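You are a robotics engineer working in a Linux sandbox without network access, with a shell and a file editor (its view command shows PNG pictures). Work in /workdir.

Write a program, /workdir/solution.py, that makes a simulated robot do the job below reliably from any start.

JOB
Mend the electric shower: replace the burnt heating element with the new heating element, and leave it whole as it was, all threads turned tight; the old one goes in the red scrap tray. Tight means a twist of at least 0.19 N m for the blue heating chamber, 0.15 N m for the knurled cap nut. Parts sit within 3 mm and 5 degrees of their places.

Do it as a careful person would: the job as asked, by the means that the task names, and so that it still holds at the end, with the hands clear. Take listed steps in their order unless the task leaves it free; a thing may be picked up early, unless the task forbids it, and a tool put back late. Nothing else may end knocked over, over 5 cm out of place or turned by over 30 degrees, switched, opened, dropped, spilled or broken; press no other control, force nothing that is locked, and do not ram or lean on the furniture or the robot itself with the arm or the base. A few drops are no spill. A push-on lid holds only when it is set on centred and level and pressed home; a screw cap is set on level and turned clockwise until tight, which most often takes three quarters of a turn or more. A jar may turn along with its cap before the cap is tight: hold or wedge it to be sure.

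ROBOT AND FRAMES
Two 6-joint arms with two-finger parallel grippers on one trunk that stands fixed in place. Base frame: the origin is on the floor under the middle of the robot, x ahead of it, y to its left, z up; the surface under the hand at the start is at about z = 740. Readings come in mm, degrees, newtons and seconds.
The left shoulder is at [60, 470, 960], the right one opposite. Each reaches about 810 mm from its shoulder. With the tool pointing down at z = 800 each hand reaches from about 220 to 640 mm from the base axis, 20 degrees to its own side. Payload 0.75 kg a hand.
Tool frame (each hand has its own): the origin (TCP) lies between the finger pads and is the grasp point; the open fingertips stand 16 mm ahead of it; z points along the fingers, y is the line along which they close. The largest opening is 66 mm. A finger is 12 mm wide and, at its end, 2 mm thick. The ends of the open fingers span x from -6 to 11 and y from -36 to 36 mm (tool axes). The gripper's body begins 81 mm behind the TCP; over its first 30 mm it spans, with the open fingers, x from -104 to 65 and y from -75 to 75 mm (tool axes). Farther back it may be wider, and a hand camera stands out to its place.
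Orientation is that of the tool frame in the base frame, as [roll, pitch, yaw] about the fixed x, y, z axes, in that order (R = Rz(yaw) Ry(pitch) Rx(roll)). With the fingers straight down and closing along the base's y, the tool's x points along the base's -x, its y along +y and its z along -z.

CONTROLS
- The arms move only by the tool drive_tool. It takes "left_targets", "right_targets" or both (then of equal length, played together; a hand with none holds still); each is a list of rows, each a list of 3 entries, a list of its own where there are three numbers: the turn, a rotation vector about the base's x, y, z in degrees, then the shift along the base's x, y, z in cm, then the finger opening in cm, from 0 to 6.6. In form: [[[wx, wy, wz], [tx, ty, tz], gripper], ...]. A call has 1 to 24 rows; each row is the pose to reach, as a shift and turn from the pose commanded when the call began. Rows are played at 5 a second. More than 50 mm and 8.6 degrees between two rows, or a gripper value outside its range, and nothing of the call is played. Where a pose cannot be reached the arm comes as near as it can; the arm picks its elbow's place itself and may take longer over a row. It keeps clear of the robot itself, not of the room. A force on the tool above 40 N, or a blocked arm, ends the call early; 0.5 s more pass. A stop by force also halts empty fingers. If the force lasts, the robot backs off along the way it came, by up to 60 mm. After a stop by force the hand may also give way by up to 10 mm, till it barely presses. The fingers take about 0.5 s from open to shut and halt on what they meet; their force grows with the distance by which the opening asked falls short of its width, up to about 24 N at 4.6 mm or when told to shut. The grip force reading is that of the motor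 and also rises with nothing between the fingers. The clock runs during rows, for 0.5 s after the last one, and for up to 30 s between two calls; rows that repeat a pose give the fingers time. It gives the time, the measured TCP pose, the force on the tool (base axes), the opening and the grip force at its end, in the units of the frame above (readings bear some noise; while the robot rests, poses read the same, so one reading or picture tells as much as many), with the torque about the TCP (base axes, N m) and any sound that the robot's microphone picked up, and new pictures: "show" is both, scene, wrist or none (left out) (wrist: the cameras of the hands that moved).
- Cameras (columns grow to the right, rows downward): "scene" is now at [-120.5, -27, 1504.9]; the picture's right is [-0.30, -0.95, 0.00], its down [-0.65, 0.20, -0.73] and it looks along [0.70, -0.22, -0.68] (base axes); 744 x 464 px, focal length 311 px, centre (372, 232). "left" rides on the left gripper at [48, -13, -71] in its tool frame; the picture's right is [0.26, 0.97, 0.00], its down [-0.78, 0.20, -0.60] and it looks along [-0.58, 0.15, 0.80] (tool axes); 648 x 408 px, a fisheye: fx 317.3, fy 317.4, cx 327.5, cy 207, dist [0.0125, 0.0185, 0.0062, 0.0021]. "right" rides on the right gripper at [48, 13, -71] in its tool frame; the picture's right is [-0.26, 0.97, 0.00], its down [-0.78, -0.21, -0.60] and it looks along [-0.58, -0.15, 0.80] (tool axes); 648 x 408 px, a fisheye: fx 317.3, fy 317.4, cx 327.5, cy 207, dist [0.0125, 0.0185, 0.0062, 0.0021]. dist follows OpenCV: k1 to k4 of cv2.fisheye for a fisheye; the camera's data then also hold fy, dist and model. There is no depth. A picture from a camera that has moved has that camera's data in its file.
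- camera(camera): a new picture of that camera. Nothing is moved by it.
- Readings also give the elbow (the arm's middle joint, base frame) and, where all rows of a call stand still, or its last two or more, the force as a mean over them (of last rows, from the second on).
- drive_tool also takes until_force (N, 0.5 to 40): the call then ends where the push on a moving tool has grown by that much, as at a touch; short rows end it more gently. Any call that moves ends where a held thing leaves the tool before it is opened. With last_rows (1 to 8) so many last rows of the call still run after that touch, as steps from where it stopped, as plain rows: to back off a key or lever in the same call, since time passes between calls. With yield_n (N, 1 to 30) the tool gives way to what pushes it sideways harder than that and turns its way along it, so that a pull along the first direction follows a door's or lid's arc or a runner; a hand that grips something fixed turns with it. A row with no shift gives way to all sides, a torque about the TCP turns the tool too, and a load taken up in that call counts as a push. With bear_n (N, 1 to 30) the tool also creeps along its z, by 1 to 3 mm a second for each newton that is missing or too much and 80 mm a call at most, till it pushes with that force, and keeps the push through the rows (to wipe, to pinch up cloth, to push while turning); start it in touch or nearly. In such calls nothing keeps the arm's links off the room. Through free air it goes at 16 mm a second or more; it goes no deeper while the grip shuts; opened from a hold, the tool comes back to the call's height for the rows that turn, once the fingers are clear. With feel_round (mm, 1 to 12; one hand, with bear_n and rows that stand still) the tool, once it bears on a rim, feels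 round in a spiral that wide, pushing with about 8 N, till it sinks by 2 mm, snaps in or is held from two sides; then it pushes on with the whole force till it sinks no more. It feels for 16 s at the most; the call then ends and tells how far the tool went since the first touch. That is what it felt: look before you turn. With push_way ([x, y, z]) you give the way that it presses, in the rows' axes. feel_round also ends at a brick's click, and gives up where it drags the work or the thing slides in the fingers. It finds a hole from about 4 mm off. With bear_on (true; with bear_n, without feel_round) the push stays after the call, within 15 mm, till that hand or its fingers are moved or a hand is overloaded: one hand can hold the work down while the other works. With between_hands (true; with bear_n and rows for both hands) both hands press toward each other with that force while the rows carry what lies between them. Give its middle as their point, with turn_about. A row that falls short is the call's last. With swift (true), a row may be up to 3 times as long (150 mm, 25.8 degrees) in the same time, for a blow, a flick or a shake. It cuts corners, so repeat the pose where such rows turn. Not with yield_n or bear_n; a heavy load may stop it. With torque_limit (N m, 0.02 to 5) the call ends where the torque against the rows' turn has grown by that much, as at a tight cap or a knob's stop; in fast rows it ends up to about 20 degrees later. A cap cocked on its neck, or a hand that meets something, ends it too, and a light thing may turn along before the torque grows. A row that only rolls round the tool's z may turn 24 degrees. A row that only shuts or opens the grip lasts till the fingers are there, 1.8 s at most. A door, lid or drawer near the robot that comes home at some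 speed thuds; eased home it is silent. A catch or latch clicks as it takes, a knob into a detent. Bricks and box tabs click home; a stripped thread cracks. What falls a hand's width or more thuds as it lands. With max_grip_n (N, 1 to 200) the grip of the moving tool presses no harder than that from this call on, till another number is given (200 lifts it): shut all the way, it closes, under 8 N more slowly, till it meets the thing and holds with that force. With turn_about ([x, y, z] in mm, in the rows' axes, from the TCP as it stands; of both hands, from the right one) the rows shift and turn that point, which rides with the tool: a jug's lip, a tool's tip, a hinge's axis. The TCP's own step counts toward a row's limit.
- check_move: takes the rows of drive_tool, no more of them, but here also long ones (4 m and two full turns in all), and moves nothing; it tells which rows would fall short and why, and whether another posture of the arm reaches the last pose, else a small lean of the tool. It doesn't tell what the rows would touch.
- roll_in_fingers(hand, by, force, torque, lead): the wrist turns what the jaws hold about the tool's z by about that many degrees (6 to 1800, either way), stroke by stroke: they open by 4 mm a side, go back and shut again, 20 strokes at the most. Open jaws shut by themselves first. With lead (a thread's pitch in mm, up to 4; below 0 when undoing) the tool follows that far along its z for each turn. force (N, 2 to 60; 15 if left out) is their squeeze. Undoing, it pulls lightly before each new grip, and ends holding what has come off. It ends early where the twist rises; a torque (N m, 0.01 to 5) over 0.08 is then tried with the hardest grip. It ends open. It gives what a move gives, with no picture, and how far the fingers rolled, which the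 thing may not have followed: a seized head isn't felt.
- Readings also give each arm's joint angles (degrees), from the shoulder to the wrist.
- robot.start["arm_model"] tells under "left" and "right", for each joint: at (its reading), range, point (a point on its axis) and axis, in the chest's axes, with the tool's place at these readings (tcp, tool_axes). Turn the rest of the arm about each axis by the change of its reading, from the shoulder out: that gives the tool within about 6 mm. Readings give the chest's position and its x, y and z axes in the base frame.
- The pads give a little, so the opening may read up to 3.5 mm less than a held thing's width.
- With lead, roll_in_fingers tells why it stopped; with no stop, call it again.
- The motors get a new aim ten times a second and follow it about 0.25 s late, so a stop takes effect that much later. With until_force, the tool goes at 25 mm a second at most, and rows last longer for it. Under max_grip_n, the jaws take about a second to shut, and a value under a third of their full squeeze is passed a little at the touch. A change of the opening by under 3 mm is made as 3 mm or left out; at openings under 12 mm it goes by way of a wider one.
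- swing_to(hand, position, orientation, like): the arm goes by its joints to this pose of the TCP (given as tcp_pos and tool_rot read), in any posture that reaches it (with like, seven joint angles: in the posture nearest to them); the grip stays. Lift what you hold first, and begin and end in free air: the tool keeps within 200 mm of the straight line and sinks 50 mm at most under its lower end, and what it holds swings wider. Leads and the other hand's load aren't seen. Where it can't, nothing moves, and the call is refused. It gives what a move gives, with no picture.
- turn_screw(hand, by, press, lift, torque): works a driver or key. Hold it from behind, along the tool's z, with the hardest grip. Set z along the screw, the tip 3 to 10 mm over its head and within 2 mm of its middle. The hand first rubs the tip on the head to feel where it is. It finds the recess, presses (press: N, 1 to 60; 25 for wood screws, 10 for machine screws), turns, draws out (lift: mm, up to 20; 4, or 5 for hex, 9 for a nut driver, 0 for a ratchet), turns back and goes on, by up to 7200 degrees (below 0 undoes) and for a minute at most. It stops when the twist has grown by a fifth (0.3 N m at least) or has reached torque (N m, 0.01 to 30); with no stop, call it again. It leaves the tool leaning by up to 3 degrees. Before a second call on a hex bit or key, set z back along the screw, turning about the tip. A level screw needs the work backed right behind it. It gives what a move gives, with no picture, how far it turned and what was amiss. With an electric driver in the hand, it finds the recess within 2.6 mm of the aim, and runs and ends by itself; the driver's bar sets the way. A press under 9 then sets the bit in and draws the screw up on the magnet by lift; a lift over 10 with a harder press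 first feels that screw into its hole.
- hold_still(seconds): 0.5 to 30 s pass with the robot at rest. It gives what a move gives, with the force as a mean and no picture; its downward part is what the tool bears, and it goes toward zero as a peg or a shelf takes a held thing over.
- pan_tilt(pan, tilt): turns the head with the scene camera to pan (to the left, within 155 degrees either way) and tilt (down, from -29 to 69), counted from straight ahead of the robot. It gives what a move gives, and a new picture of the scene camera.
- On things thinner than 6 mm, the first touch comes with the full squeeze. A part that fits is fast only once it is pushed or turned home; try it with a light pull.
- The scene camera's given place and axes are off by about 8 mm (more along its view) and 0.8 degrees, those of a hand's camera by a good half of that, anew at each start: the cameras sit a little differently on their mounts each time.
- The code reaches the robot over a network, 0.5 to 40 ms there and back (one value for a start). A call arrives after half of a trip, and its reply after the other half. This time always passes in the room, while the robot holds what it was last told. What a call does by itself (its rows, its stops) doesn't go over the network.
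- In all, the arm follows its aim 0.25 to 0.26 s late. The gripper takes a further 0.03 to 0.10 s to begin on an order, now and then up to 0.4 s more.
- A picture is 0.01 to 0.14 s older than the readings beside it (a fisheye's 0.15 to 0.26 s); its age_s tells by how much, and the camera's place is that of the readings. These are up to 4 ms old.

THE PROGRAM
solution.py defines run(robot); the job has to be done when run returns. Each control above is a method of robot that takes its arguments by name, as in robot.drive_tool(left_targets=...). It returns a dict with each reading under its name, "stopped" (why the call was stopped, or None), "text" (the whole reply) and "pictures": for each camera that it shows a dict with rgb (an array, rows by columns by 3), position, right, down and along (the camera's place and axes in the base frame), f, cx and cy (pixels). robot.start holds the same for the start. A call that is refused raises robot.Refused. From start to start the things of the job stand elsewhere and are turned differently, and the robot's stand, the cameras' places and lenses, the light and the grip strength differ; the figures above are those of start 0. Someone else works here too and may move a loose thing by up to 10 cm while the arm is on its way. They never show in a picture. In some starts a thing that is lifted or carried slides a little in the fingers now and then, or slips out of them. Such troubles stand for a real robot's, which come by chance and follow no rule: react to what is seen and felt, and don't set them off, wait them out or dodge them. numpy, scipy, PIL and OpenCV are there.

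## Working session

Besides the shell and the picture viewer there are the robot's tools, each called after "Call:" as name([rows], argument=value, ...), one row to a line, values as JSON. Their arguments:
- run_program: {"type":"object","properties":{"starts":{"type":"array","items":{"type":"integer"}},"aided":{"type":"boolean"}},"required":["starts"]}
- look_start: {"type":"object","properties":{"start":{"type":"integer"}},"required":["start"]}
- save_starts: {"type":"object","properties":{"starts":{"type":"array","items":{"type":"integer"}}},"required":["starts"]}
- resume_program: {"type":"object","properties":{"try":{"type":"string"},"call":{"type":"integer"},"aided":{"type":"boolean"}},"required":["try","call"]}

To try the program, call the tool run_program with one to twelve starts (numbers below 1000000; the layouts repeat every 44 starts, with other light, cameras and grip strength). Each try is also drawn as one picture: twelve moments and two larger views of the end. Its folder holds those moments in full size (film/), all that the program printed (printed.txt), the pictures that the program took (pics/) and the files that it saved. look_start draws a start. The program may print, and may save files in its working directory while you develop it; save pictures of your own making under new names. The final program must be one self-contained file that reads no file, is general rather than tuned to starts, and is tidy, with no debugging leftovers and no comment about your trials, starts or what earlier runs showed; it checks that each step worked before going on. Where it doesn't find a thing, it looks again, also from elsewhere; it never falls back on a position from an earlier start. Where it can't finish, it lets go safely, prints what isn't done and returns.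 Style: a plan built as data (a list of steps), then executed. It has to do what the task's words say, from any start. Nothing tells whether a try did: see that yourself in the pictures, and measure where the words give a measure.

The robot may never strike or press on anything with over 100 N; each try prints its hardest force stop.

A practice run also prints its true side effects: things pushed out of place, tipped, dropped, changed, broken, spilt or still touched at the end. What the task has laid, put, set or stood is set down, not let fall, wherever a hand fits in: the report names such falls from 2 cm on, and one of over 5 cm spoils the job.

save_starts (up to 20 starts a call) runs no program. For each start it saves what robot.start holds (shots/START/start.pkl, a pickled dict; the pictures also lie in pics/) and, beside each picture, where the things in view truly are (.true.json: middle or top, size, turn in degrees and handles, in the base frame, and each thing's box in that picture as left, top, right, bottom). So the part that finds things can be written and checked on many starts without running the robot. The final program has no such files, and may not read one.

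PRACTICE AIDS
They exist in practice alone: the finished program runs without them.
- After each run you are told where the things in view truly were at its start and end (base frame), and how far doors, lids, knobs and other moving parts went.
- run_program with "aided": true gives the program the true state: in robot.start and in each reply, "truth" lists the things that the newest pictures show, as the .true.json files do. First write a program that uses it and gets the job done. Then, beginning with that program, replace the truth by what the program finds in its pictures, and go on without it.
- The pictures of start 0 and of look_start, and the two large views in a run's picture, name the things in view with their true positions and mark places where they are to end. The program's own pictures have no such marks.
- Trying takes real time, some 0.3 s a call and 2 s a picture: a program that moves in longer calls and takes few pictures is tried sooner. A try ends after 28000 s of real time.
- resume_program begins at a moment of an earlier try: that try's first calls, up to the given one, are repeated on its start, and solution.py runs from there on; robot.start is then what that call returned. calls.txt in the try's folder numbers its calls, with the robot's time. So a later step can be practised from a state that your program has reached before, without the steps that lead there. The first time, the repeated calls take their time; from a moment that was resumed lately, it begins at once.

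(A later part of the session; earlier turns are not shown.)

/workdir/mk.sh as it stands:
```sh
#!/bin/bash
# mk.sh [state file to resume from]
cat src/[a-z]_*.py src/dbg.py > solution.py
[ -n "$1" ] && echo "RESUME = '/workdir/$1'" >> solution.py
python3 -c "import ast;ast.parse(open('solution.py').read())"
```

```bash
cd /workdir && cat src/g_hands.py
```

```text
# ---------------------------------------------------------------- finding, taking and setting down

# A way to move a part: by which arm and grips, to stand or lie, in the tray or not, and what a goal costs later on.
Route = namedtuple("Route", "cost arm grips standing to_tray later", defaults=(False, None))
HOVER = 30.0
FLATTEST = -0.45  # upward part of the tool's z


def cheapest(options):
    return min(options, key=lambda option: option[0])


class Hands:
    """Both arms at the bench, with what is known of the things on it."""

    def __init__(self, robot, parts):
        self.robot, self.parts = robot, parts
        self.left, self.right = self.arms = Arm(robot, "left"), Arm(robot, "right")
        self.base, self.socket = Thing("shower", BASE, hollow=HOLLOW), Thing("socket", SOCKET)
        self.tray = Thing("tray", TRAY, hollow=TRAY_HOLLOW)
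        self.bench = Bench([self.base, self.socket, self.tray] + parts)
        self.scene_shift, self.failed_grips = np.zeros(3), []

    def seat_of(self, part):
        return frame(rot_z(part.yaw), self.base.pose[:3, 3] + part.seat * UP)

    def over_shower(self, part, pose):
        return norm((part.middle(pose) - self.base.pose[:3, 3])[:2]) < BASE[-1][0] + part.radius

    def above_shower(self):
        """The height that clears the shower and all that is fitted to it."""
        return BENCH + 10 + max([BASE[-1][3]] + [part.seat + part.length for part in self.parts if part.fitted])

    # ---- planning

    def room(self, arm, joints, opening, but=()):
        """Least spare room round the hand, and least height of the hand over the bench (finger ends aside)."""
        points, needs = arm.body(joints, opening)
        return (self.bench.room(points, but) - needs).min(), (points[24:, 2] - needs[24:]).min() - BENCH

    def rate(self, arm, tool, opening, but=(), back=HOVER * UP):
        """Cost of going to a pose by way of a hover; infinite if either cannot be had."""
        postures = [arm.solve(pose) if pose[2, 2] < FLATTEST else None for pose in (tool, shifted(tool, back))]
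        if any(joints is None or strain(joints) == np.inf for joints in postures):
            return np.inf
        room, height = self.room(arm, postures[0], opening, but)
        if min(room + 2, height) >= 0:
            room = min(room, self.room(arm, postures[1], opening, but)[0])
        if min(room + 2, height) < 0:
            return np.inf
        return strain(postures[0]) + 0.25 * max(0, 12 - room) ** 2 + 12 * max(0, 4 - room) + max(0, 10 - height)

    def rate_grip(self, arm, part, pose, grip):
        tool = pose @ grip.tool
        failures = sum((np.abs(tool - failed) < [0.15, 0.15, 0.15, 12]).all() for failed in self.failed_grips)
        return (grip.cost + 40 * abs(tool[2, 1]) + 40 * failures
                + self.rate(arm, tool, grip.opening, [part], -HOVER * tool[:3, 2]))

    def cheapest_grip(self, arm, part, grips):
        """Tells for a goal what taking the part up from there would cost."""
        return lambda pose: min((self.rate_grip(arm, part, pose, grip) for grip in grips), default=np.inf)

    def spots_on_bench(self, part, radius):
        """Free (cost, place) pairs, the cheapest first; a spot costs more the fewer ways it leaves for the wide parts."""
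        near = self.base.pose[:3, 3]
        costs, places = self.bench.spots(radius, near, [part])
        ways, last, last_radius = np.ones((len(places), 1), np.float32), np.zeros((1, 3)), 0.0
        for other in self.parts:
            if other.fitted and other.radius > 25 and other is not part:
                theirs = self.bench.spots(other.radius, near, [part])[1]
                theirs = theirs[norm((theirs - self.left.shoulder)[:, :2], axis=1) < 585]
                ways = ways @ (cdist(last, theirs) > last_radius + other.radius + 15)
                ways *= cdist(places, theirs) > radius + other.radius + 15
                last, last_radius = theirs, other.radius
        costs += 150 / np.sqrt(1 + ways.sum(1))
        return [(costs[i] - costs.min(), places[i]) for i in np.argsort(costs)]

    def spots_for(self, route, part):
        if not route.to_tray:
            return self.spots_on_bench(part, part.radius if route.standing else max(part.radius, part.length / 2) + 5)
        places = [(0.25 * abs(x) + 0.6 * abs(y), (x, y, TRAY_FLOOR)) for x in (0, -15, 15, -30, 30) for y in (0, -13, 13)
                  if route.standing or abs(x) + 2 * abs(y) < 20]
        return [(cost, carry(self.tray.pose, place)) for cost, place in sorted(places)]

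    def best_goal(self, route, part, hold, opening):
        """The cheapest (cost, pose) goal of a route for a part that is held so; the cost is infinite without one."""
        arm, axes, best = route.arm, part.attitude(route.standing, hold), (np.inf, None)
        poses = [part.rested(rot_z(yaw) @ axes, np.zeros(3)) for yaw in range(0, 360, 20)]
        for (cost, spot), pose in product(self.spots_for(route, part), poses):
            pose = shifted(pose, spot)
            tool = pose @ inv(hold)
            if cost + 10 > best[0] or tool[2, 2] > FLATTEST:
                break
            cost += self.rate(arm, tool, opening, [part])
            if cost < best[0] and arm.load:
                cost += abs(arm.solve(tool)[5] - arm.joints[5]) / 25
            if cost < best[0] and route.later:
                cost += route.later(pose)
            best = cheapest([best, (cost, pose)])
        return best

    def choose(self, part, routes):
        """The cheapest route and grip by which a part gets from where it is to a goal, or (None, None)."""
        best = (np.inf, None, None)
        for route in routes:
            tried = set()
            for cost, grip in sorted(((route.cost + self.rate_grip(route.arm, part, part.pose, grip), grip)
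                                      for grip in route.grips), key=lambda option: option[0]):
                if cost + 8 >= best[0]:
                    break
                slant = tuple(np.round(grip.hold[:3, :3].T @ part.attitude(route.standing, grip.hold)[2], 1))
                if slant not in tried:
                    tried.add(slant)
                    best = cheapest([best, (cost + self.best_goal(route, part, grip.hold, grip.opening)[0], route, grip)])
        print("   choose", part.name, round(best[0], 1), best[1] and (best[1].arm.hand, best[1].cost, desc(part.pose @ best[2].tool), best[2].opening))  # DEBUG
        return best[1:]

    def clearance(self, arm, joints):
        """Least room round the hand and its load, the bench included."""
        pose, room = arm.pose_at(joints), self.room(arm, joints, arm.width // 6 * 6 + 6)[0]
        points = carry(pose, hand_points(OPEN)[:8, :3])
        if arm.load:
            points = np.vstack([points, carry(pose @ arm.load.hold, arm.load.bulk)])
            room = min(room, self.bench.room(points[8:]).min())
        return min(room, points[:, 2].min() - BENCH)

    def way_to(self, arm, end):
        """Joint angles that lead up as far as needed, across (if need be near the shoulder), and down to a posture.

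        Near an end beside something tall, the room that this end has is enough."""
        ends = [(joints, arm.pose_at(joints)[:3, 3]) for joints in (arm.joints, end)]
        rooms = [(place[:2], self.clearance(arm, arm.upward(joints, place[2] + 100)[-1]) - 2) for joints, place in ends]

        def clear(joints):
            place = arm.pose_at(joints)[:2, 3]
            return self.clearance(arm, joints) > min(margin, *(room + 0.2 * norm(place - at) for at, room in rooms))

        for margin, tucked in product((17, 8, 2), (False, True)):
            for height in np.arange(min(1090, *(place[2] for _, place in ends)), 1100, 20):
                up, down = arm.upward(arm.joints, height), arm.upward(end, height)[::-1]
                stations = [up[-1]] + [arm.tucked(joints) for joints in (up[-1], down[0]) if tucked] + [down[0]]
                legs = [(start, stop, arm.across(start, stop)) for start, stop in zip(stations, stations[1:])]
                if all(clear(joints) for start, stop, leg in legs for joints in np.linspace(start, stop, 2 * len(leg) + 1)):
                    if margin < 17 or tucked: print("   way", margin, tucked, height)  # DEBUG
                    return up[1:] + [joints for _, _, leg in legs for joints in leg] + down[1:]
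        raise Trouble(f"the {arm.hand} arm has no clear way")

    # ---- moving

    def check(self, arm):
        """Raise Trouble if the last move was stopped or the hand has lost its load."""
        stopped, part = arm.stopped, arm.load
        if stopped:
            arm.relax()
        if part and arm.width < 6:
            arm.load = None
            part.lose(arm.pose @ part.hold)
            raise Trouble(f"the {part.name} slipped from the fingers")
        if stopped:
            raise Trouble(f"the {arm.hand} arm was {stopped}")

    def move(self, arm, goal, **options):
        arm.move(arm.within_reach(goal), **options)
        self.check(arm)

    def travel(self, arm, goal):
        end = arm.solve(goal)
        if end is None:
            raise Trouble(f"the {arm.hand} arm cannot reach {goal[:3, 3].round()}")
        arm.follow(self.way_to(arm, end))
        self.check(arm)
        for limit in (4, 8, 8):
            if norm(gap(arm.pose, goal)[:3]) > limit:
                self.move(arm, goal)
        if norm(gap(arm.pose, goal)[:3]) > 25:
            raise Trouble(f"the {arm.hand} arm is held up on its way")

    def park(self, arm):
        pose = arm.facing(arm.shoulder + [260, 0, 120])
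        if norm(gap(arm.pose, pose)[:3]) > 20:
            self.travel(arm, pose)

    def reach_out(self, arm, goal):
        self.park(self.right if arm is self.left else self.left)
        self.travel(arm, arm.within_reach(goal))

    # ---- looking

    def scene(self, reply):
        view = View(reply["pictures"]["scene"])
        view.pose = shifted(view.given, self.scene_shift)
        keep(view)  # DEBUG
        return view

    def survey(self):
        """With both arms out of the way, find the tray anew and map the bench."""
        for arm in self.arms:
            self.park(arm)
        view = self.scene(self.robot.camera(camera="scene"))
        self.tray.pose = find_tray(view)
        self.bench.read(view)

    def view_of(self, part, place, arms, unlike=None):
        """Picture of a place from a hand with a clear line of sight, not from the side of an earlier one; or None."""
        options = [(np.inf, None, None)]
        for arm, away, lean, roll in product(arms, (95, 135), (0, 15, 30, 45), range(-135, 136, 45)):
            tool = arm.facing(place, roll, lean) @ frame(place=(25, 0, -away))
            eye, cost = (tool @ arm.mount)[:3, 3], self.rate(arm, tool, OPEN, back=0 * UP)
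            if cost < np.inf and (unlike is None or unit(eye - place) @ unit(unlike.pose[:3, 3] - place) < 0.88):
                cost += 3 * max(0, 20 - self.bench.room(np.linspace(place, eye, 12)[4:], [part]).min())
                cost += 0.3 * (lean + away) + 15 * (arm is self.right) + norm(gap(arm.pose, tool)[3:]) / 30
                options.append((cost, arm, tool))
        _, arm, tool = cheapest(options)
        if arm is None:
            return None
        self.reach_out(arm, tool)
        arm.grip(OPEN)
        return arm.look()

    def second_view(self, part, place, view):
        """A view together with one from another side, if that can be had."""
        other = self.view_of(part, place, [view.arm], view)
        return [view] if other is None else [view, other]

    def look_for(self, part, place, reach, least, on_level=True):
        """Look closely at a place, on a level or not. If the part is there, note its pose and give the picture."""
        middle = place + on_level * (part.half_high + 5) * UP
        view = self.view_of(part, middle, self.arms)
        if view is None:
            return None
        guesses, pose, sure = part.rest_poses(place) * on_level, None, view.arm.calibrated
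        if on_level:
            pose = part.sight_at_rest(view, guesses, reach + 18 * (not sure), 1 if sure else 3, least)
        if pose is None:
            views = self.second_view(part, middle, view)
            pose = part.sight(views, guesses + part.tumbled_poses(middle), max(reach, 40), [3, 3, 7, 10, 10, 10], least).pose
        if pose is None or on_level and self.bench.overlap(part, pose) > 5:
            return None
        part.pose = pose
        return view

    def looks_for(self, part):
        """Where to look for a part: at patches that the head camera shows, on the shower, and where the bench is hidden."""
        seat, lost = self.seat_of(part), part.last_seen is not None
        near = part.last_seen if lost else seat[:3, 3]

        def patches(count, only_new):
            self.survey()
            return [(place, 18, SURE if cost < 1.6 else CERTAIN) for cost, place in self.bench.patches(part, near, only_new)[:count]]

        yield from patches(1, lost)
        yield from patches(3, lost)
        if lost and all(other.seat < part.seat for other in self.parts if other.fitted):
            yield part.middle(seat), 50, SURE, False
        if lost and not self.over_shower(part, frame(place=near)):
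            yield np.r_[near[:2], BENCH], 36, SURE
        yield from ((place, 36, CERTAIN) for place in self.bench.blind_spots(near)[:12])
        yield from patches(3, False)

    def find(self, part):
        if not any(self.look_for(part, *look) for look in self.looks_for(part)):
            raise Trouble(f"the {part.name} is nowhere to be seen")
        seat = self.seat_of(part)
        off = part.pose[:3, 3] - seat[:3, 3]
        if part.pitch and norm(off[:2]) < 4 and off[2] < part.meets + 3 and part.pose[2, 2] > 0.95:
            part.pose, part.fitted = raised(seat, max(0, off[2])), True
        self.bench.explain(part.middle(), max(part.radius, part.length / 2) + 16)

    def measure_hold(self, arm):
        """See how the part lies in the fingers now; tells whether it could be seen. A slide has to show clearly."""
        part, view, play = arm.load, arm.look(), [2, 2, 2, 3, 3, 4]
        self.check(arm)
        seen = part.sight([view], [arm.pose @ part.hold], 0, play)
        if seen.quality < SURE:
            pads = np.array([2.5, 0, 7])
            guesses = [raised(arm.pose @ frame(rot_y(angle), pads - rot_y(angle) @ pads) @ part.hold, -drop)
                       for drop in (0, -3, 3, 6, 9, 12) for angle in range(-24, 25, 6)]
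            slid = part.sight([view], guesses, 6, play, max(SURE, seen.quality + 0.2))
            seen = slid if slid.quality else seen
        if seen.quality:
            print("   hold changed by", gap(arm.pose @ part.hold, seen.pose))  # DEBUG
            part.hold = inv(arm.pose) @ seen.pose
        return seen.quality > 0

    def place_tray(self, view):
        """Note where a hand's picture shows the tray; tells whether it did."""
        pose = sight_tray(view, self.tray.pose)
        if pose is not None:
            self.tray.pose = pose
        return pose is not None

    # ---- taking and setting down

    def shut_on(self, arm, part, width):
        if abs(arm.grip(0) - width) > 5:
            part.lose()
            raise Trouble(f"the fingers missed the {part.name}")

    def come_down(self, arm, goal, *tolerances):
        """Bring the open fingers down round a part; a touch is fine only at the very end."""
        arm.move(goal, step=5, until_force=12)
        if arm.stopped and norm(gap(arm.pose, goal)[:3]) < 4:
            arm.relax()
        else:
            self.check(arm)
            arm.settle(goal, *tolerances)

    def take_hold(self, arm, part):
        """The gripped part goes with the hand from now on."""
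        part.hold, part.pose, part.fitted, arm.load = inv(arm.pose) @ part.pose, None, False, part

    def pick_up(self, arm, part, grip):
        """Bring the open fingers round a part, looking at it again on the way; shut them and lift."""
        def tool(back=0.0):
            return arm.within_reach(part.pose @ grip.tool @ frame(place=(0, 0, -back)))

        planned = part.middle()
        self.reach_out(arm, tool(HOVER))
        pose = part.sight_at_rest(arm.look(), [part.swung(yaw) for yaw in (0, -8, 8)[:len(part.yaws)]], 21, 1)
        if pose is not None:
            part.pose = pose
        elif not part.fitted:
            part.lose()
            raise Trouble(f"the {part.name} is not where it was")
        if norm(part.middle() - planned) > 4:
            joints = arm.solve(raised(part.pose @ grip.tool, -8))
            if joints is None or self.room(arm, arm.solve(tool()), grip.opening, [part])[0] < -2.5:
                raise Trouble(f"the {part.name} needs another grip")
            self.move(arm, tool(HOVER), step=12)
        arm.grip(grip.opening)
        self.failed_grips.append(tool())  # until it has worked
        if grip.low:
            self.move(arm, raised(tool(), 10), step=12)
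            arm.settle(raised(tool(), 10), 1.5, 3, 2)
            if not arm.lower(tool(), 1, 14) or arm.pose[2, 3] > tool()[2, 3] + 4.5:
                part.lose()
                raise Trouble(f"the fingers did not get down beside the {part.name}")
            part.pose = raised(part.pose, arm.pose[2, 3] - tool()[2, 3])
            arm.settle(raised(tool(), 2), 1.5, 1.3)
        else:
            self.come_down(arm, tool())
        self.shut_on(arm, part, grip.width)
        st(arm, f"   gripped {arm.pose[:3, 3] - tool()[:3, 3]}")  # DEBUG
        squeezed = arm.pose[:3, 1] * (arm.pose[:3, 1] @ (arm.pose - tool())[:3, 3])
        part.pose = shifted(part.pose @ grip.tool @ grip.hold, squeezed)
        self.take_hold(arm, part)
        self.lift(arm)
        self.failed_grips.pop()

    def lift(self, arm):
        """Lift the load straight up; out of the shower, till it is clear of it."""
        start, pose = arm.pose, arm.pose @ arm.load.hold
        rise = self.above_shower() - carry(pose, arm.load.bulk)[:, 2].min()
        self.move(arm, raised(start, 16), step=4)
        if rise > 18 and self.over_shower(arm.load, pose):
            self.move(arm, raised(start, rise), step=10)

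    def let_go(self, arm, part, opening, pose):
        arm.relax()
        arm.grip(opening)
        arm.load, part.pose = None, pose

    def carry_over(self, route, opening):
        """Carry the load over the best goal of a route, or else over any free spot; gives that goal."""
        arm, part = route.arm, route.arm.load
        standing = (arm.pose @ part.hold)[2, 2] > 0.7
        for way in (route, Route(0, arm, (), standing), Route(0, arm, (), not standing)):
            goal = self.best_goal(way, part, part.hold, opening)[1]
            if goal is not None:
                self.reach_out(arm, raised(goal @ inv(part.hold), HOVER))
                return goal
        raise Trouble(f"there is no room for the {part.name}")

    def set_down(self, route, opening):
        """Carry the load to a goal, lower it till it rests, and let go. One that hangs askew is looked for afterward."""
        arm, part = route.arm, route.arm.load
        goal, tray = self.carry_over(route, opening), self.tray.pose
        seen = not route.to_tray or self.place_tray(arm.look())
        if route.to_tray and norm(gap(tray, self.tray.pose)[:2]) > 3:
            goal = self.carry_over(route, opening)
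        planned = goal @ inv(part.hold)
        seen &= self.measure_hold(arm)
        tool = goal @ inv(part.hold)
        sure = seen and norm(gap(planned, tool)[3:]) < 20 and self.rate(arm, tool, opening, [part], 12 * UP) < np.inf
        if sure:
            self.move(arm, raised(tool, 12), step=12)
        else:
            tool = planned
        landed = arm.lower(tool, 1 if sure else HOVER - 4, 16)
        st(arm, f"   set down {tool[:3, 3]} {sure}")  # DEBUG
        if not landed or arm.width < 6:
            self.check(arm)
            self.bench.shun(goal[:3, 3])
            raise Trouble(f"the {part.name} did not come to rest")
        off = arm.pose[:3, 3] - tool[:3, 3]
        self.let_go(arm, part, opening, shifted(goal, off * [1, 1, 0]))
        if not sure or off[2] > 10:
            part.lose()
        self.move(arm, raised(tool, max(0, off[2]) + HOVER + 5), step=12)

    def transfer(self, part, routes):
        """Move a part by the best of some routes; tells whether there was one."""
        route, grip = self.choose(part, routes)
        if route is not None:
            self.pick_up(route.arm, part, grip)
            self.set_down(route, grip.opening)
        return route is not None

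    # ---- after trouble

    def put_away(self, arm):
        if arm.load and arm.width > 6:
            self.lift(arm)
            self.set_down(Route(0, arm, (), (arm.pose @ arm.load.hold)[2, 2] > 0.7), min(arm.width + 20, OPEN))

    def lower_in_place(self, arm):
        if arm.load and arm.width > 6:
            height = carry(arm.pose @ arm.load.hold, arm.load.bulk)[:, 2].min() - BENCH
            arm.lower(raised(arm.pose, -height), height, 12)

    def open_and_rise(self, arm):
        part, arm.load = arm.load, None
        if part:
            part.lose(arm.pose @ part.hold)
        if part or arm.pose[2, 3] < 1000:
            arm.relax()
            arm.grip(min(max(arm.width + 12, arm.opening), OPEN))
            arm.follow(arm.upward(arm.joints, arm.pose[2, 3] + HOVER))

    def recover(self):
        """Set down what a hand still holds, at worst where it is; open the hands and lift them clear."""
        for arm, remedy in product(self.arms, (self.put_away, self.put_away, self.lower_in_place, self.open_and_rise)):
            try:
                remedy(arm)
            except (Trouble, self.robot.Refused) as trouble:
                print(f"trouble (letting go): {trouble}")
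```

```bash
cd /workdir && cat src/f_parts.py
```

```text
# ---------------------------------------------------------------- the parts and the ways to grip them

# The tool's pose in the part's frame, and the part's in the tool's once the fingers have shut and swung it into line.
# A low grip is taken with the finger ends on the bench.
Grip = namedtuple("Grip", "cost tool hold opening width low")
Sighting = namedtuple("Sighting", "quality pose guess", defaults=(0.0, None, None))
STANDING, LYING, UPSIDE_DOWN = np.eye(3), rot_y(90), rot_y(180)
LIKELY, SURE, CERTAIN = 0.42, 0.56, 0.62  # shares of an outline that lie on edges


class Part(Thing):
    """A part of the shower. Heights count from its foot, but `seat` is that foot's height over the bench.

    Coming down, it meets its counterpart `meets` over the seat. The fingers take it at the height `waist`,
    where it is `width` wide, with the TCP `back` behind that. `tone` is its colour against the bench's."""

    rests = (STANDING,)
    yaws, spins, rolls = (0,), range(0, 360, 15), (0,)
    tilts, lifts = (25, 45, 65, 90), (0, -11, 11)
    leans, off_centre = (0, 15, 30, 45), 0.0
    pitch = turns = 0

    def __init__(self, name, shape, tone):
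        super().__init__(name, shape)
        self.tone, self.length = np.array(tone), shape[-1][3]
        self.radius = max(np.hypot(a, b) for a, b, _, _ in shape)
        self.half_high = min(self.radius, self.length / 2)
        self.bulk = np.vstack([rims(shape), rims(shape, 6) * [0.5, 0.5, 1]])
        self.grip, self.opening = self.waist + self.back, min(self.width + 20, OPEN)
        self.yaw, self.fitted, self.hold, self.last_seen = 0.0, False, None, None

    @property
    def lying(self):
        return abs(self.pose[2, 2]) < 0.5

    def middle(self, pose=None):
        return carry(self.pose if pose is None else pose, [0, 0, self.length / 2])

    def lose(self, pose=None):
        self.last_seen, self.pose, self.fitted = self.middle(pose), None, False

    def centred(self, axes, middle):
        return frame(axes, middle - axes[:, 2] * self.length / 2)

    def swung(self, yaw):
        """Its pose, turned about the vertical through its middle."""
        return self.centred(rot_z(yaw) @ self.pose[:3, :3], self.middle())

    def rested(self, axes, place):
        """Its pose with these axes when it rests on a level, its middle over a place on that level."""
        pose = self.centred(axes, place)
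        return raised(pose, place[2] - carry(pose, rims(self.shape, 24))[:, 2].min())

    def attitude(self, standing, hold):
        """Of the ways to stand, or to lie, the one in which the hand that holds it points down best."""
        def awkward(axes):
            tool = axes @ hold[:3, :3].T
            return tool[2, 2] + abs(tool[2, 1])

        lying = [axes @ rot_z(spin) for axes in self.rests if abs(axes[2, 2]) < 0.5 for spin in self.spins]
        return STANDING if standing or not lying else min(lying, key=awkward)

    # ---- seeing it

    def rest_poses(self, place):
        return [self.rested(rot_z(yaw) @ axes, place) for axes in self.rests
                for yaw in (self.yaws if abs(axes[2, 2]) > 0.9 else range(0, 360, 12))]

    def tumbled_poses(self, middle):
        attitudes = [rot_z(yaw) @ axes for axes in self.rests if abs(axes[2, 2]) > 0.9 for yaw in self.yaws]
        attitudes += [rot_z(yaw) @ rot_y(tilt) @ rot_z(roll)
                      for tilt in self.tilts for yaw in range(0, 360, 20) for roll in self.rolls]
        return [self.centred(axes, middle + lift * UP) for axes in attitudes for lift in self.lifts]

    def edges(self, pose):
        return self.shape

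    def plausible(self, view, pose):
        return True

    def sight(self, views, guesses, reach, play, least=LIKELY):
        """The sighting near one of the guesses that some views bear out best; it has no pose if none will do."""
        fits = []
        for tilt in sorted({round(guess[2, 2], 1) for guess in guesses}):
            alike = [guess for guess in guesses if round(guess[2, 2], 1) == tilt]
            edges = self.edges(alike[0])
            for view in views:
                near = search_outline(view, edges, alike, reach, 1.5 if reach < 40 else 2.5) if reach else alike
                fits += [fit_outline(views, edges, guess, play) + (guess,) for guess in near[:4]]
        fits = sorted((fit for fit in fits if self.plausible(views[0], fit[1])), key=lambda fit: -fit[0])
        print("   sight", self.name, [(round(fit[0], 2), round(float(fit[1][2, 2]), 2)) for fit in fits[:5]], desc(fits[0][1] if fits else None))  # DEBUG
        return Sighting(*fits[0]) if fits and fits[0][0] > least else Sighting()

    def sight_at_rest(self, view, guesses, reach, tilt, least=LIKELY):
        """The pose of a part that rests: its attitude is that of a guess, turned about the vertical."""
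        _, pose, guess = self.sight([view], guesses, reach, [3, 3, 1 + 2 * tilt, tilt, tilt, 8], least)
        if pose is None:
            return None
        return self.centred(rot_z(turn_of(pose[:3, :3] @ guess[:3, :3].T)[2]) @ guess[:3, :3], self.middle(pose))

    # ---- gripping it

    def grips(self, leans=(0,)):
        """Grips across its waist from all sides, the tool leaning so far from its axis."""
        tools = [(0.35 * lean + 3 * self.off_centre * abs(level(yaw)[0]),
                  aim([0, 0, self.waist], yaw, lean) @ frame(place=(-2.5 if lean else -self.off_centre, 0, -self.back)))
                 for lean in leans for yaw in range(0, 360, 15)]
        return [Grip(cost, tool, inv(tool), self.opening, self.width, False) for cost, tool in tools]

    def raising_grips(self):
        """The grips by which it can be stood up."""
        return self.grips(self.leans)

    def flat_grips(self):
        """The grips by which it can be laid down."""
        return self.grips((70, 90, 110, 135)) if len(self.rests) > 1 else []


class Nut(Part):
    seat, meets, waist, back, width = 118, 10, 10, 9.5, 34
    pitch, turns, tight = 1.5, 6, 0.28
    rests, tilts = (STANDING, LYING, UPSIDE_DOWN), (20, 40)

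    def edges(self, pose):
        return NUT_RIM if pose[2, 2] > 0.8 else NUT_BAND

    def plausible(self, view, pose):
        """Brass shows in its middle only when it is upside down."""
        if abs(pose[2, 2]) < 0.8:
            return True
        top = self.length * (pose[2, 2] > 0)
        hole, face = (np.median(sample(view.tones, view.pixels(carry(pose, rims([(radius, 0, top, top)])))) @ [1, 0, -1])
                      for radius in (2.5, 11))
        return (hole > face + 0.2) == (pose[2, 2] < 0)


class Plate(Part):
    seat, meets, waist, back, width = 81, 27, 32, 10, 42
    tilts, lifts, leans = (20, 40, 55), (0, 22), (0, 10, 20)
    holes = frame(place=(0, 0, 24.0))

    def sight(self, views, guesses, reach, play, least=LIKELY):
        """The plate is known by its holes, which repeat every 60 degrees."""
        for view in views:
            dots = dark_dots(view.rgb)
            for guess in guesses:
                holes = find_plate(view, dots, guess @ self.holes, reach + 10)
                if holes is not None:
                    yaw = heading(holes[:3, :3].T @ guess[:3, 0])
                    pose = holes @ frame(rot_z(yaw - wrap(yaw, 60))) @ inv(self.holes)
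                    print("   sight", self.name, desc(pose))  # DEBUG
                    return Sighting(1.0, pose, guess)
        return Sighting()

    def sight_at_rest(self, view, guesses, reach, tilt, least=LIKELY):
        """Its holes show a tilt well enough to keep it."""
        pose = self.sight([view], guesses, reach, None).pose
        return frame(rot_z(heading(pose[:, 0])), pose[:3, 3]) if pose is not None and slope(pose) < 3 else pose


class Chamber(Part):
    seat, meets, waist, back, width = 48, 9, 40, 8, 54
    pitch, turns, tight = 3, 2, 0.32
    rests = (STANDING, LYING)

    def plausible(self, view, pose):
        """It is blue."""
        inside = view.pixels(carry(pose, rims([(10, 0, 15, 40)])))
        return np.median(sample(view.tones, inside) @ [-1, 0, 1]) > 0.15


class Element(Part):
    seat, meets, waist, back, width = 48, 9, 40.5, 2.5, 17
    rests = (rot_y(88.7) @ rot_z(90), STANDING, rot_y(96.4))
    yaws, spins, rolls = range(0, 180, 12), (0, 180), (0, 90)
    off_centre = 2.0

    def low_grip(self, cost, at, opening, width, lean, side=0, roll=0, swing=0):
        """Grip of the lying part at a point of its axis, the tool leaning toward its foot unless swung round."""
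        point, tools = carry(self.pose, [0, 0, at]), []
        for yaw in heading(-self.pose[:, 2]) + np.array([swing, swing - wrap(swing, 90)]):
            axes = turn(side * level(yaw)) @ aim(point, yaw, lean, roll)[:3, :3]
            tool = frame(axes, point - 2.5 * axes[:, 0])
            sunk = carry(self.pose, self.bulk)[:, 2].min() - carry(tool, hand_points(opening)[:8, :3])[:, 2].min()
            tools.append(inv(self.pose) @ shifted(tool, axes[:, 2] * sunk / axes[2, 2]))
        return Grip(cost + 0.8 * abs(side) + 1.5 * abs(wrap(swing, 90)), tools[0], inv(tools[1]), opening, width, True)

    def raising_grips(self):
        """When it lies: at the knob and half way round, so that the other half stands it up."""
        if not self.lying:
            return self.grips(self.leans)
        return [self.low_grip(0.4 * (45 - lean), self.waist, 38.0, 17, lean) for lean in (45, 41)]

    def flat_grips(self):
        """Across the coil or, as a last resort, end to end."""
        leans = [(lean, roll) for lean in (0, -15, 15, -30, 30, -40, 40) for roll in (0, 180) if self.lying]
        return ([self.low_grip(0.3 * abs(lean) + (36 - opening) / 2, 27 + 0.14 * abs(lean), opening, 16, lean, side, roll, swing)
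                 for lean, roll in leans for side in (0, -12, 12, -24, 24)
                 for opening, swing in ((36.0, 0), (26.0, 0), (32.0, -15), (32.0, 15))]
                + [self.low_grip(0.3 * abs(lean) + 55, 23, OPEN, 45, lean, 0, roll, 90) for lean, roll in leans])
```

```bash
cd /workdir && ./mk.sh && cat src/a_geom.py src/b_arm.py
```

```text
from collections import namedtuple
from functools import cached_property, lru_cache
from itertools import product

import cv2
import numpy as np
from numpy.linalg import inv, norm
from scipy import ndimage
from scipy.optimize import least_squares
from scipy.spatial import cKDTree
from scipy.spatial.distance import cdist
from scipy.spatial.transform import Rotation

UP = np.array([0.0, 0.0, 1.0])
DOWN = np.diag([-1.0, 1.0, -1.0])


class Trouble(Exception):
    """A step did not work."""


# ---------------------------------------------------------------- geometry (mm, degrees)

def turn(vector):
    return Rotation.from_rotvec(np.array(vector, float), degrees=True).as_matrix()


def turn_of(matrix):
    return Rotation.from_matrix(matrix).as_rotvec(degrees=True)


def rot_y(angle):
    c, s = np.cos(np.radians(angle)), np.sin(np.radians(angle))
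    return np.array([[c, 0, s], [0, 1.0, 0], [-s, 0, c]])


def rot_z(angle):
    c, s = np.cos(np.radians(angle)), np.sin(np.radians(angle))
    return np.array([[c, -s, 0], [s, c, 0], [0, 0, 1.0]])


def frame(rotation=np.eye(3), place=(0, 0, 0)):
    pose = np.eye(4)
    pose[:3, :3], pose[:3, 3] = rotation, place
    return pose


def frame_of(six):
    return frame(turn(six[3:6]), six[:3])


def six_of(pose):
    return np.r_[pose[:3, 3], turn_of(pose[:3, :3])]


def carry(pose, points):
    return np.asarray(points, float) @ pose[:3, :3].T + pose[:3, 3]


def shifted(pose, shift):
    return frame(pose[:3, :3], pose[:3, 3] + shift)


def raised(pose, height):
    return shifted(pose, height * UP)


def gap(pose, goal):
    """Shift and turn from one pose to another, in base axes."""
    return np.r_[goal[:3, 3] - pose[:3, 3], turn_of(goal[:3, :3] @ pose[:3, :3].T)]


def heading(vector):
    return np.degrees(np.arctan2(vector[1], vector[0]))


def wrap(angle, period=360.0):
    return (angle + period / 2) % period - period / 2


def unit(vector):
    return np.asarray(vector, float) / norm(vector)


def level(angle):
    return rot_z(angle)[:, 0]


def aim(place, yaw, lean=0.0, roll=0.0):
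    """Tool pose at a place: pointing down, leaning toward a heading, rolled about its own axis."""
    return frame(rot_z(yaw) @ rot_y(-lean) @ rot_z(roll) @ DOWN, place)


def slope(pose):
    """Angle between a pose's z and the vertical line."""
    return np.degrees(np.arccos(min(1.0, abs(pose[2, 2]))))


# ---------------------------------------------------------------- pictures

class View:
    """A picture with its lens and the best known pose of its camera."""

    def __init__(self, picture, pose=None):
        self.rgb = picture["rgb"]
        self.focal = np.array([picture["f"], picture.get("fy", picture["f"])])
        self.centre = np.array([picture["cx"], picture["cy"]])
        self.dist = picture.get("dist")
        u, _, v = np.linalg.svd(np.c_[picture["right"], picture["down"], picture["along"]])
        self.given = frame(u @ v, picture["position"])
        self.pose = self.given if pose is None else pose
        self.arm = self.joints = self.tool = self.width = None

    @cached_property
    def tones(self):
        return cv2.GaussianBlur(np.log(self.rgb.astype(np.float32) + 25), (0, 0), 0.8)

    def bend(self, angle):
        k, square = self.dist, angle * angle
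        return angle * (1 + square * (k[0] + square * (k[1] + square * (k[2] + square * k[3]))))

    def pixels(self, points, pose=None):
        pose = self.pose if pose is None else pose
        local = (np.asarray(points, float) - pose[:3, 3]) @ pose[:3, :3]
        if self.dist is None:
            return local[..., :2] / np.maximum(local[..., 2:], 1.0) * self.focal + self.centre
        side = np.hypot(local[..., 0], local[..., 1]) + 1e-9
        scale = self.bend(np.arctan2(side, local[..., 2])) / side
        return local[..., :2] * scale[..., None] * self.focal + self.centre

    def rays(self, pixels):
        flat = (np.asarray(pixels, float) - self.centre) / self.focal
        side = norm(flat, axis=-1, keepdims=True) + 1e-9
        if self.dist is None:
            angle = np.arctan(side)
        else:
            angles = np.linspace(0, 1.6, 801)
            angle = np.interp(side, self.bend(angles), angles)
        return np.concatenate([flat / side * np.sin(angle), np.cos(angle)], -1) @ self.pose[:3, :3].T

    def on_plane(self, pixels, plane):
        """Where the rays of some pixels meet the xy plane of a pose, in its axes."""
        rays, eye = self.rays(pixels) @ plane[:3, :3], carry(inv(plane), self.pose[:3, 3])
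        return (eye - rays * eye[2] / np.minimum(rays[..., 2:], -1e-3))[..., :2]

    def shows(self, pixels, margin=2):
        rows, columns = self.rgb.shape[:2]
        return ((pixels >= margin) & (pixels <= np.array([columns, rows]) - 1 - margin)).all(-1)


def sample(image, pixels):
    """Image values at an array of pixel places."""
    flat = np.asarray(pixels, np.float32).reshape(-1, 2)
    padded = np.resize(np.clip(flat, -9, 9999), (-(-len(flat) // 1024), 1024, 2))
    values = cv2.remap(image, padded, None, cv2.INTER_LINEAR, borderMode=cv2.BORDER_REPLICATE)
    return values.reshape((-1,) + image.shape[2:])[:len(flat)].reshape(np.shape(pixels)[:-1] + image.shape[2:])


# ---------------------------------------------------------------- arms

SIDE = {"left": -1, "right": 1}
UPPER_ARM, FOREARM, HAND = np.array([60.0, 0.0, 300.0]), 300.0, 199.7
REACH = 599.0
JOINT_LOW = np.array([-170, -100, 14, -170, -100, -168.0])
JOINT_HIGH = np.array([170, 67, 170, 170, 121, 168.0])
STIFFNESS = 7.0  # N m per degree, at shoulder and elbow
OPEN = 66.0
FINGER_END = 16.0


def shoulder(hand):
    return np.array([60.0, -470.0 * SIDE[hand], 960.0])


def forward(hand, joints, jacobian=False):
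    """Tool pose at these joint angles; on request also its change per degree of each joint."""
    side, base = SIDE[hand], shoulder(hand)
    waist = rot_z(side * joints[0])
    upper = waist @ rot_y(joints[1])
    fore = upper @ rot_y(joints[2])
    rolled = fore @ rot_z(side * joints[3])
    bent = rolled @ rot_y(joints[4])
    elbow = base + upper @ UPPER_ARM
    wrist = elbow + fore[:, 2] * FOREARM
    pose = frame(bent @ rot_z(side * joints[5]), wrist + bent[:, 2] * HAND)
    if not jacobian:
        return pose
    axes = np.array([side * UP, waist[:, 1], waist[:, 1], side * fore[:, 2], rolled[:, 1], side * bent[:, 2]])
    levers = pose[:3, 3] - np.array([base, base, elbow, wrist, wrist, wrist])
    return pose, np.vstack([np.radians(np.cross(axes, levers)).T, axes.T])


def inverse(hand, pose, near=None):
    """Joint angles for a tool pose (elbow up, wrist unflipped), or None if it is out of reach."""
    side = SIDE[hand]
    wrist = pose[:3, 3] - pose[:3, 2] * HAND - shoulder(hand)
    span, upper = norm(wrist), norm(UPPER_ARM)
    if not 150 < span < upper + FOREARM - 0.5:
        return None
    crook = np.degrees(np.arctan2(UPPER_ARM[0], UPPER_ARM[2]))
    at_shoulder = np.degrees(np.arccos((upper ** 2 + span ** 2 - FOREARM ** 2) / (2 * upper * span)))
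    at_elbow = np.degrees(np.arccos((span ** 2 - upper ** 2 - FOREARM ** 2) / (2 * upper * FOREARM)))
    lift, bend = np.degrees(np.arccos(wrist[2] / span)) - at_shoulder - crook, at_elbow + crook
    rest = (rot_z(heading(wrist)) @ rot_y(lift + bend)).T @ pose[:3, :3]
    joints = np.array([side * heading(wrist), lift, bend, side * heading(rest[:, 2]),
                       np.degrees(np.arccos(np.clip(rest[2, 2], -1, 1))),
                       side * np.degrees(np.arctan2(rest[2, 1], -rest[2, 0]))])
    return joints if near is None else near + wrap(joints - near)


def lags(joints):
    """Friction leaves a joint at its command plus one of these: the first after rising, the second after falling."""
    loaded = 1.1 + 1.05 * np.sin(np.radians(joints[1] + 11))
    return np.array([[-0.12, 0.30, -0.05, -0.15, -0.15, -0.22], [0.17, loaded, 0.65, 0.22, 0.30, 0.18]])


def strain(joints):
    """How awkward a posture is; infinite at full stretch, near a joint's end or with a straight wrist."""
    roll, bend, spin = np.abs(joints[3:])
    if joints[1] > 65 or joints[2] < 31 or roll > 110 or not 20 < bend < 116 or spin > 163:
        return np.inf
    near_end = np.maximum(0, [2 * (joints[1] - 61), 37 - joints[2], 25 - bend, bend - 108, (roll - 95) / 2, spin - 155]).sum()
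    return near_end + 0.3 * max(0, 55 - joints[2]) + 0.3 * max(0, 50 - bend) + 0.05 * roll + 0.02 * spin


def finger_section(back):
    """Least x, greatest x and thickness of a finger (tool axes) this far from its end."""
    return -3 - 0.13 * back, 8 + 0.23 * back, 2 + 0.38 * back


@lru_cache
def hand_points(opening):
    """Points on the hand (tool frame), each with the room that it needs; the finger ends come first."""
    points = []
    for back in (0, 8, 16, 28, 42, 58, 76, 97):
        low, high, thick = finger_section(back)
        points += [(x, side * (opening / 2 + y), FINGER_END - back, 1.5 + back / 40)
                   for x in (low, high) for y in (0, thick) for side in (-1, 1)]
    points += [(x, y, z, 4) for x in (-25, 0, 25) for y in range(-75, 76, 15) for z in (-81, -111)]
    points += [(x, y, z, 4) for x, z in ((64, -60), (40, -75), (65, -100), (-65, -83), (-104, -83), (-104, -130))
               for y in (-24, 0, 24)]
    return np.array(points + [(0, 0, -140, 40), (0, 0, -HAND, 45)], float)


class Arm:
    """One arm: its readings, its calibration, and moves that make up for joint friction."""

    def __init__(self, robot, hand):
        self.robot, self.hand = robot, hand
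        self.offsets, self.stand, self.calibrated = np.zeros(6), np.eye(4), False
        self.snapped = False
        self.take(robot.start)
        self.given_mount = inv(forward(hand, self.joints)) @ View(robot.start["pictures"][hand]).given
        self.mount = self.given_mount
        self.command = self.at_ease
        self.opening, self.load = OPEN, None

    def take(self, reply):
        """Keep a reply's readings; the tool pose refines the coarsely rounded joint angles."""
        self.stopped, self.text = reply["stopped"], reply["text"]
        self.snapped |= "snap" in self.text
        self.reply = reply  # DEBUG
        read = lambda name: np.array(reply[f"{self.hand}_{name}"], float)
        joints = np.delete(read("joint angles"), 2)
        pose, jacobian = forward(self.hand, joints, True)
        tool = frame(Rotation.from_euler("xyz", read("tool_rot"), degrees=True).as_matrix(), read("tcp_pos"))
        weights = np.repeat([0.4, 0.7], 3)
        self.joints = joints + np.linalg.lstsq(np.vstack([jacobian * weights[:, None], np.eye(6)]),
                                               np.r_[gap(pose, tool) * weights, np.zeros(6)], rcond=None)[0]
        self.force, self.torque, self.width = read("force"), read("ft_torque"), float(read("grip_width"))

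    def pose_at(self, joints):
        return self.stand @ forward(self.hand, joints + self.offsets)

    @property
    def pose(self):
        return self.pose_at(self.joints)

    @property
    def shoulder(self):
        return carry(self.stand, shoulder(self.hand))

    @property
    def at_ease(self):
        """The commands that have the joints in the middle of their slack, so that nothing creeps or presses."""
        return self.joints - lags(self.joints).mean(0)

    def solve(self, pose, near=None):
        """Joint readings at which the tool truly has this pose, or None."""
        joints = inverse(self.hand, inv(self.stand) @ pose, None if near is None else near + self.offsets)
        if joints is None:
            return None
        joints = joints - self.offsets
        return joints if (joints > JOINT_LOW).all() and (joints < JOINT_HIGH).all() else None

    def facing(self, place, roll=0.0, lean=0.0):
        """Tool pose at a place, leaning outward and rolled as seen from the shoulder."""
        return aim(place, heading(place - self.shoulder), lean, roll)

    def wound(self, place, angle):
        """Tool pose at a place, pointing down, with the last joint at this reading."""
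        return self.facing(place, -SIDE[self.hand] * (angle + self.offsets[5]))

    def within_reach(self, pose, spare=0.0):
        """The pose, drawn in toward the shoulder as far as it must be."""
        wrist = pose[:3, 3] - pose[:3, 2] * HAND - self.shoulder
        excess = norm(wrist[:2]) - np.sqrt((REACH - spare) ** 2 - wrist[2] ** 2)
        return shifted(pose, -max(0.0, excess) * level(heading(wrist)))

    def body(self, joints, opening):
        """Points on hand and forearm (base frame), and the room that each needs."""
        tool, points = self.pose_at(joints), hand_points(opening)
        wrist = carry(tool, points[-1, :3])
        forearm = rot_z(SIDE[self.hand] * joints[0]) @ rot_y(joints[1] + joints[2])[:, 2]
        return (np.vstack([carry(tool, points[:, :3]), wrist - np.outer([60, 120, 180], forearm)]),
                np.r_[points[:, 3], 35, 35, 35])

    def play(self, commands, opening=None, **options):
        """Send commanded joint angles as rows."""
        if opening is not None:
            self.opening = float(np.clip(opening, 0, OPEN))
        for first in range(0, len(commands), 24):
            part, start = commands[first:first + 24], forward(self.hand, self.command)
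            steps = [gap(start, forward(self.hand, joints)) for joints in part]
            rows = [[step[3:].tolist(), (step[:3] / 10).tolist(), self.opening / 10] for step in steps]
            self.take(self.robot.drive_tool(**{f"{self.hand}_targets": rows}, **options))
            self.command = part[-1].copy()
            if self.stopped or "bear_n" in options:
                self.command = self.joints if "measured one" in self.text else self.at_ease
            trace(self, len(part), options)  # DEBUG
            if self.stopped:
                break

    def with_slack(self, path):
        """Commands under which the joints follow a path in spite of their friction."""
        commands, last, command = [], self.joints, self.command
        for joints in path:
            moves = np.abs(joints - last) > 0.04
            command = np.where(moves, joints - np.where(joints > last, *lags(joints)), command)
            last = np.where(moves, joints, last)
            commands.append(command)
        return commands

    def paced(self, commands, step=45.0, swing=8.0):
        """The same commands with rows put in between wherever a step is too long."""
        rows, last = [], self.command
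        for command in commands:
            change = gap(forward(self.hand, last), forward(self.hand, command))
            count = int(max(norm(change[:3]) / step, norm(change[3:]) / swing)) + 1
            rows += [last + (command - last) * (i + 1) / count for i in range(count)]
            last = command
        return rows

    def line(self, goal, step):
        """Joint angles that take the tool along the straight line to a goal."""
        start, end, path = self.pose[:3, 3], self.solve(goal), []
        if end is not None:
            count = int(max(norm(goal[:3, 3] - start) / step, np.abs(end - self.joints).max() / 7.5)) + 1
            for share in np.arange(1, count + 1) / count:
                joints = self.joints + (end - self.joints) * share
                path.append(self.solve(frame(self.pose_at(joints)[:3, :3], start + (goal[:3, 3] - start) * share), joints))
        if end is None or any(joints is None for joints in path):
            raise Trouble(f"the {self.hand} arm cannot reach {goal[:3, 3].round()}")
        return path

    def upward(self, joints, height):
        """Joint angles that raise the tool from a posture to a height, as straight as reach allows."""
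        pose, path = self.pose_at(joints), [joints]
        rise = height - pose[2, 3]
        for lift in np.linspace(0, rise, int(rise / 25) + 2)[1:] if rise > 1 else ():
            higher = self.solve(self.within_reach(raised(pose, lift)), path[-1])
            if higher is None or higher[4] < 15:
                break
            path.append(higher)
        return path

    def tucked(self, joints):
        """A posture high up near the shoulder, with the waist and the last joint as in the given one."""
        return self.solve(self.wound(self.shoulder + 270 * level(SIDE[self.hand] * joints[0]) + 100 * UP, joints[5]), joints)

    def across(self, start, end):
        """Joint angles in even steps after one posture, up to another."""
        count = int(max(norm(self.pose_at(end)[:3, 3] - self.pose_at(start)[:3, 3]) / 32,
                        np.abs(end - start).max() / 7)) + 1
        return list(np.linspace(start, end, count + 1))[1:]

    def follow(self, path, free=True, **options):
        """Run along joint angles. In free air, learn where each joint now stands in its slack."""
        before, rows = self.joints, self.paced(self.with_slack(path))
        self.play(rows + rows[-1:], **options)
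        if free and not self.stopped:
            lag = np.where(np.abs(self.joints - before) > 0.08, path[-1], self.joints) - self.command
            self.command = self.joints - np.clip(lag, *lags(self.joints))

    def move(self, goal, step=35.0, **options):
        self.follow(self.line(goal, step), **options)

    def settle(self, goal, sideways=0.9, upright=1.5, tries=6):
        """Correct the pose until the tool stands at the goal; the last sideways bit is the wrist's."""
        for _ in range(tries):
            miss = gap(self.pose, goal)
            if abs(miss[2]) > upright or norm(miss[:2]) > 2.5 or norm(miss[3:]) > 0.9:
                self.move(goal)
            elif norm(miss[:2]) > sideways:
                jacobian = forward(self.hand, self.joints + self.offsets, True)[1]
                nudge = np.linalg.lstsq(jacobian[np.ix_([0, 1, 5], [3, 4, 5])], miss[[0, 1, 5]], rcond=0.02)[0]
                self.follow([self.joints + np.r_[0, 0, 0, nudge]])
            else:
                break

    def relax(self):
        self.play(self.paced([self.at_ease]))

    def lower(self, goal, over, under):
        """Go down in short stages, from `over` a pose to `under` it; tells whether something stopped the tool."""
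        for height in np.linspace(over - 3.5, -under, int((over + under - 4) // 5.5) + 2):
            before = self.pose[2, 3]
            self.follow(self.line(raised(goal, height), 3), free=False)
            short, stuck = self.pose[2, 3] - goal[2, 3] - height, self.pose[2, 3] > before - 1
            if self.stopped or short > 1.8 and self.force[2] > 4.5 or short > 3 and stuck:
                return True
        return False

    def lean_on(self, force):
        """Change of the commands that presses the tool straight down with this force."""
        levers = np.degrees(forward(self.hand, self.joints, True)[1][2]) / 1000
        return -force * levers / STIFFNESS * [0, 1, 1, 0, 0, 0]

    def bear(self, force):
        """Press straight down on what the tool touches."""
        self.play([np.where([0, 1, 0, 0, 0, 0], self.joints - lags(self.joints)[0], self.command) + self.lean_on(0.6 * force)])
        for _ in range(5):
            if self.stopped or self.force[2] > force - 2:
                break
            self.play([self.command + self.lean_on(min(force - self.force[2], 10))])

    def roll(self, angle, step=22.0, sink=0.0, **options):
        """Turn the last joint to a reading, while the command sinks by some millimetres."""
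        sinking = np.array([0, -sink / forward(self.hand, self.joints, True)[1][2, 1], 0, 0, 0, 0])
        change = np.r_[sinking[:5], angle - self.command[5]]
        count = int(abs(change[5]) / step) + 1
        self.play([self.command + change * (i + 1) / count for i in range(count)], **options)

    def grip(self, opening):
        """Set the fingers with the arm at ease; gives the width that they stop at."""
        for _ in range(3):
            if opening == self.opening and not self.stopped:
                break
            if np.abs(self.at_ease - self.command).max() > 1.3:
                self.relax()
            self.play([self.at_ease] * 2, opening)
        return self.width

    def look(self):
        """A picture from the hand, taken at rest."""
        for _ in range(3):
            before = self.pose
            self.play([self.command])
            if norm(gap(before, self.pose)[:3]) < 0.7:
                break
        view = View(self.robot.camera(camera=self.hand)["pictures"][self.hand], self.pose @ self.mount)
        view.arm, view.joints, view.tool, view.width = self, self.joints, self.pose, self.width
        keep(view, self)  # DEBUG
        return view
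```

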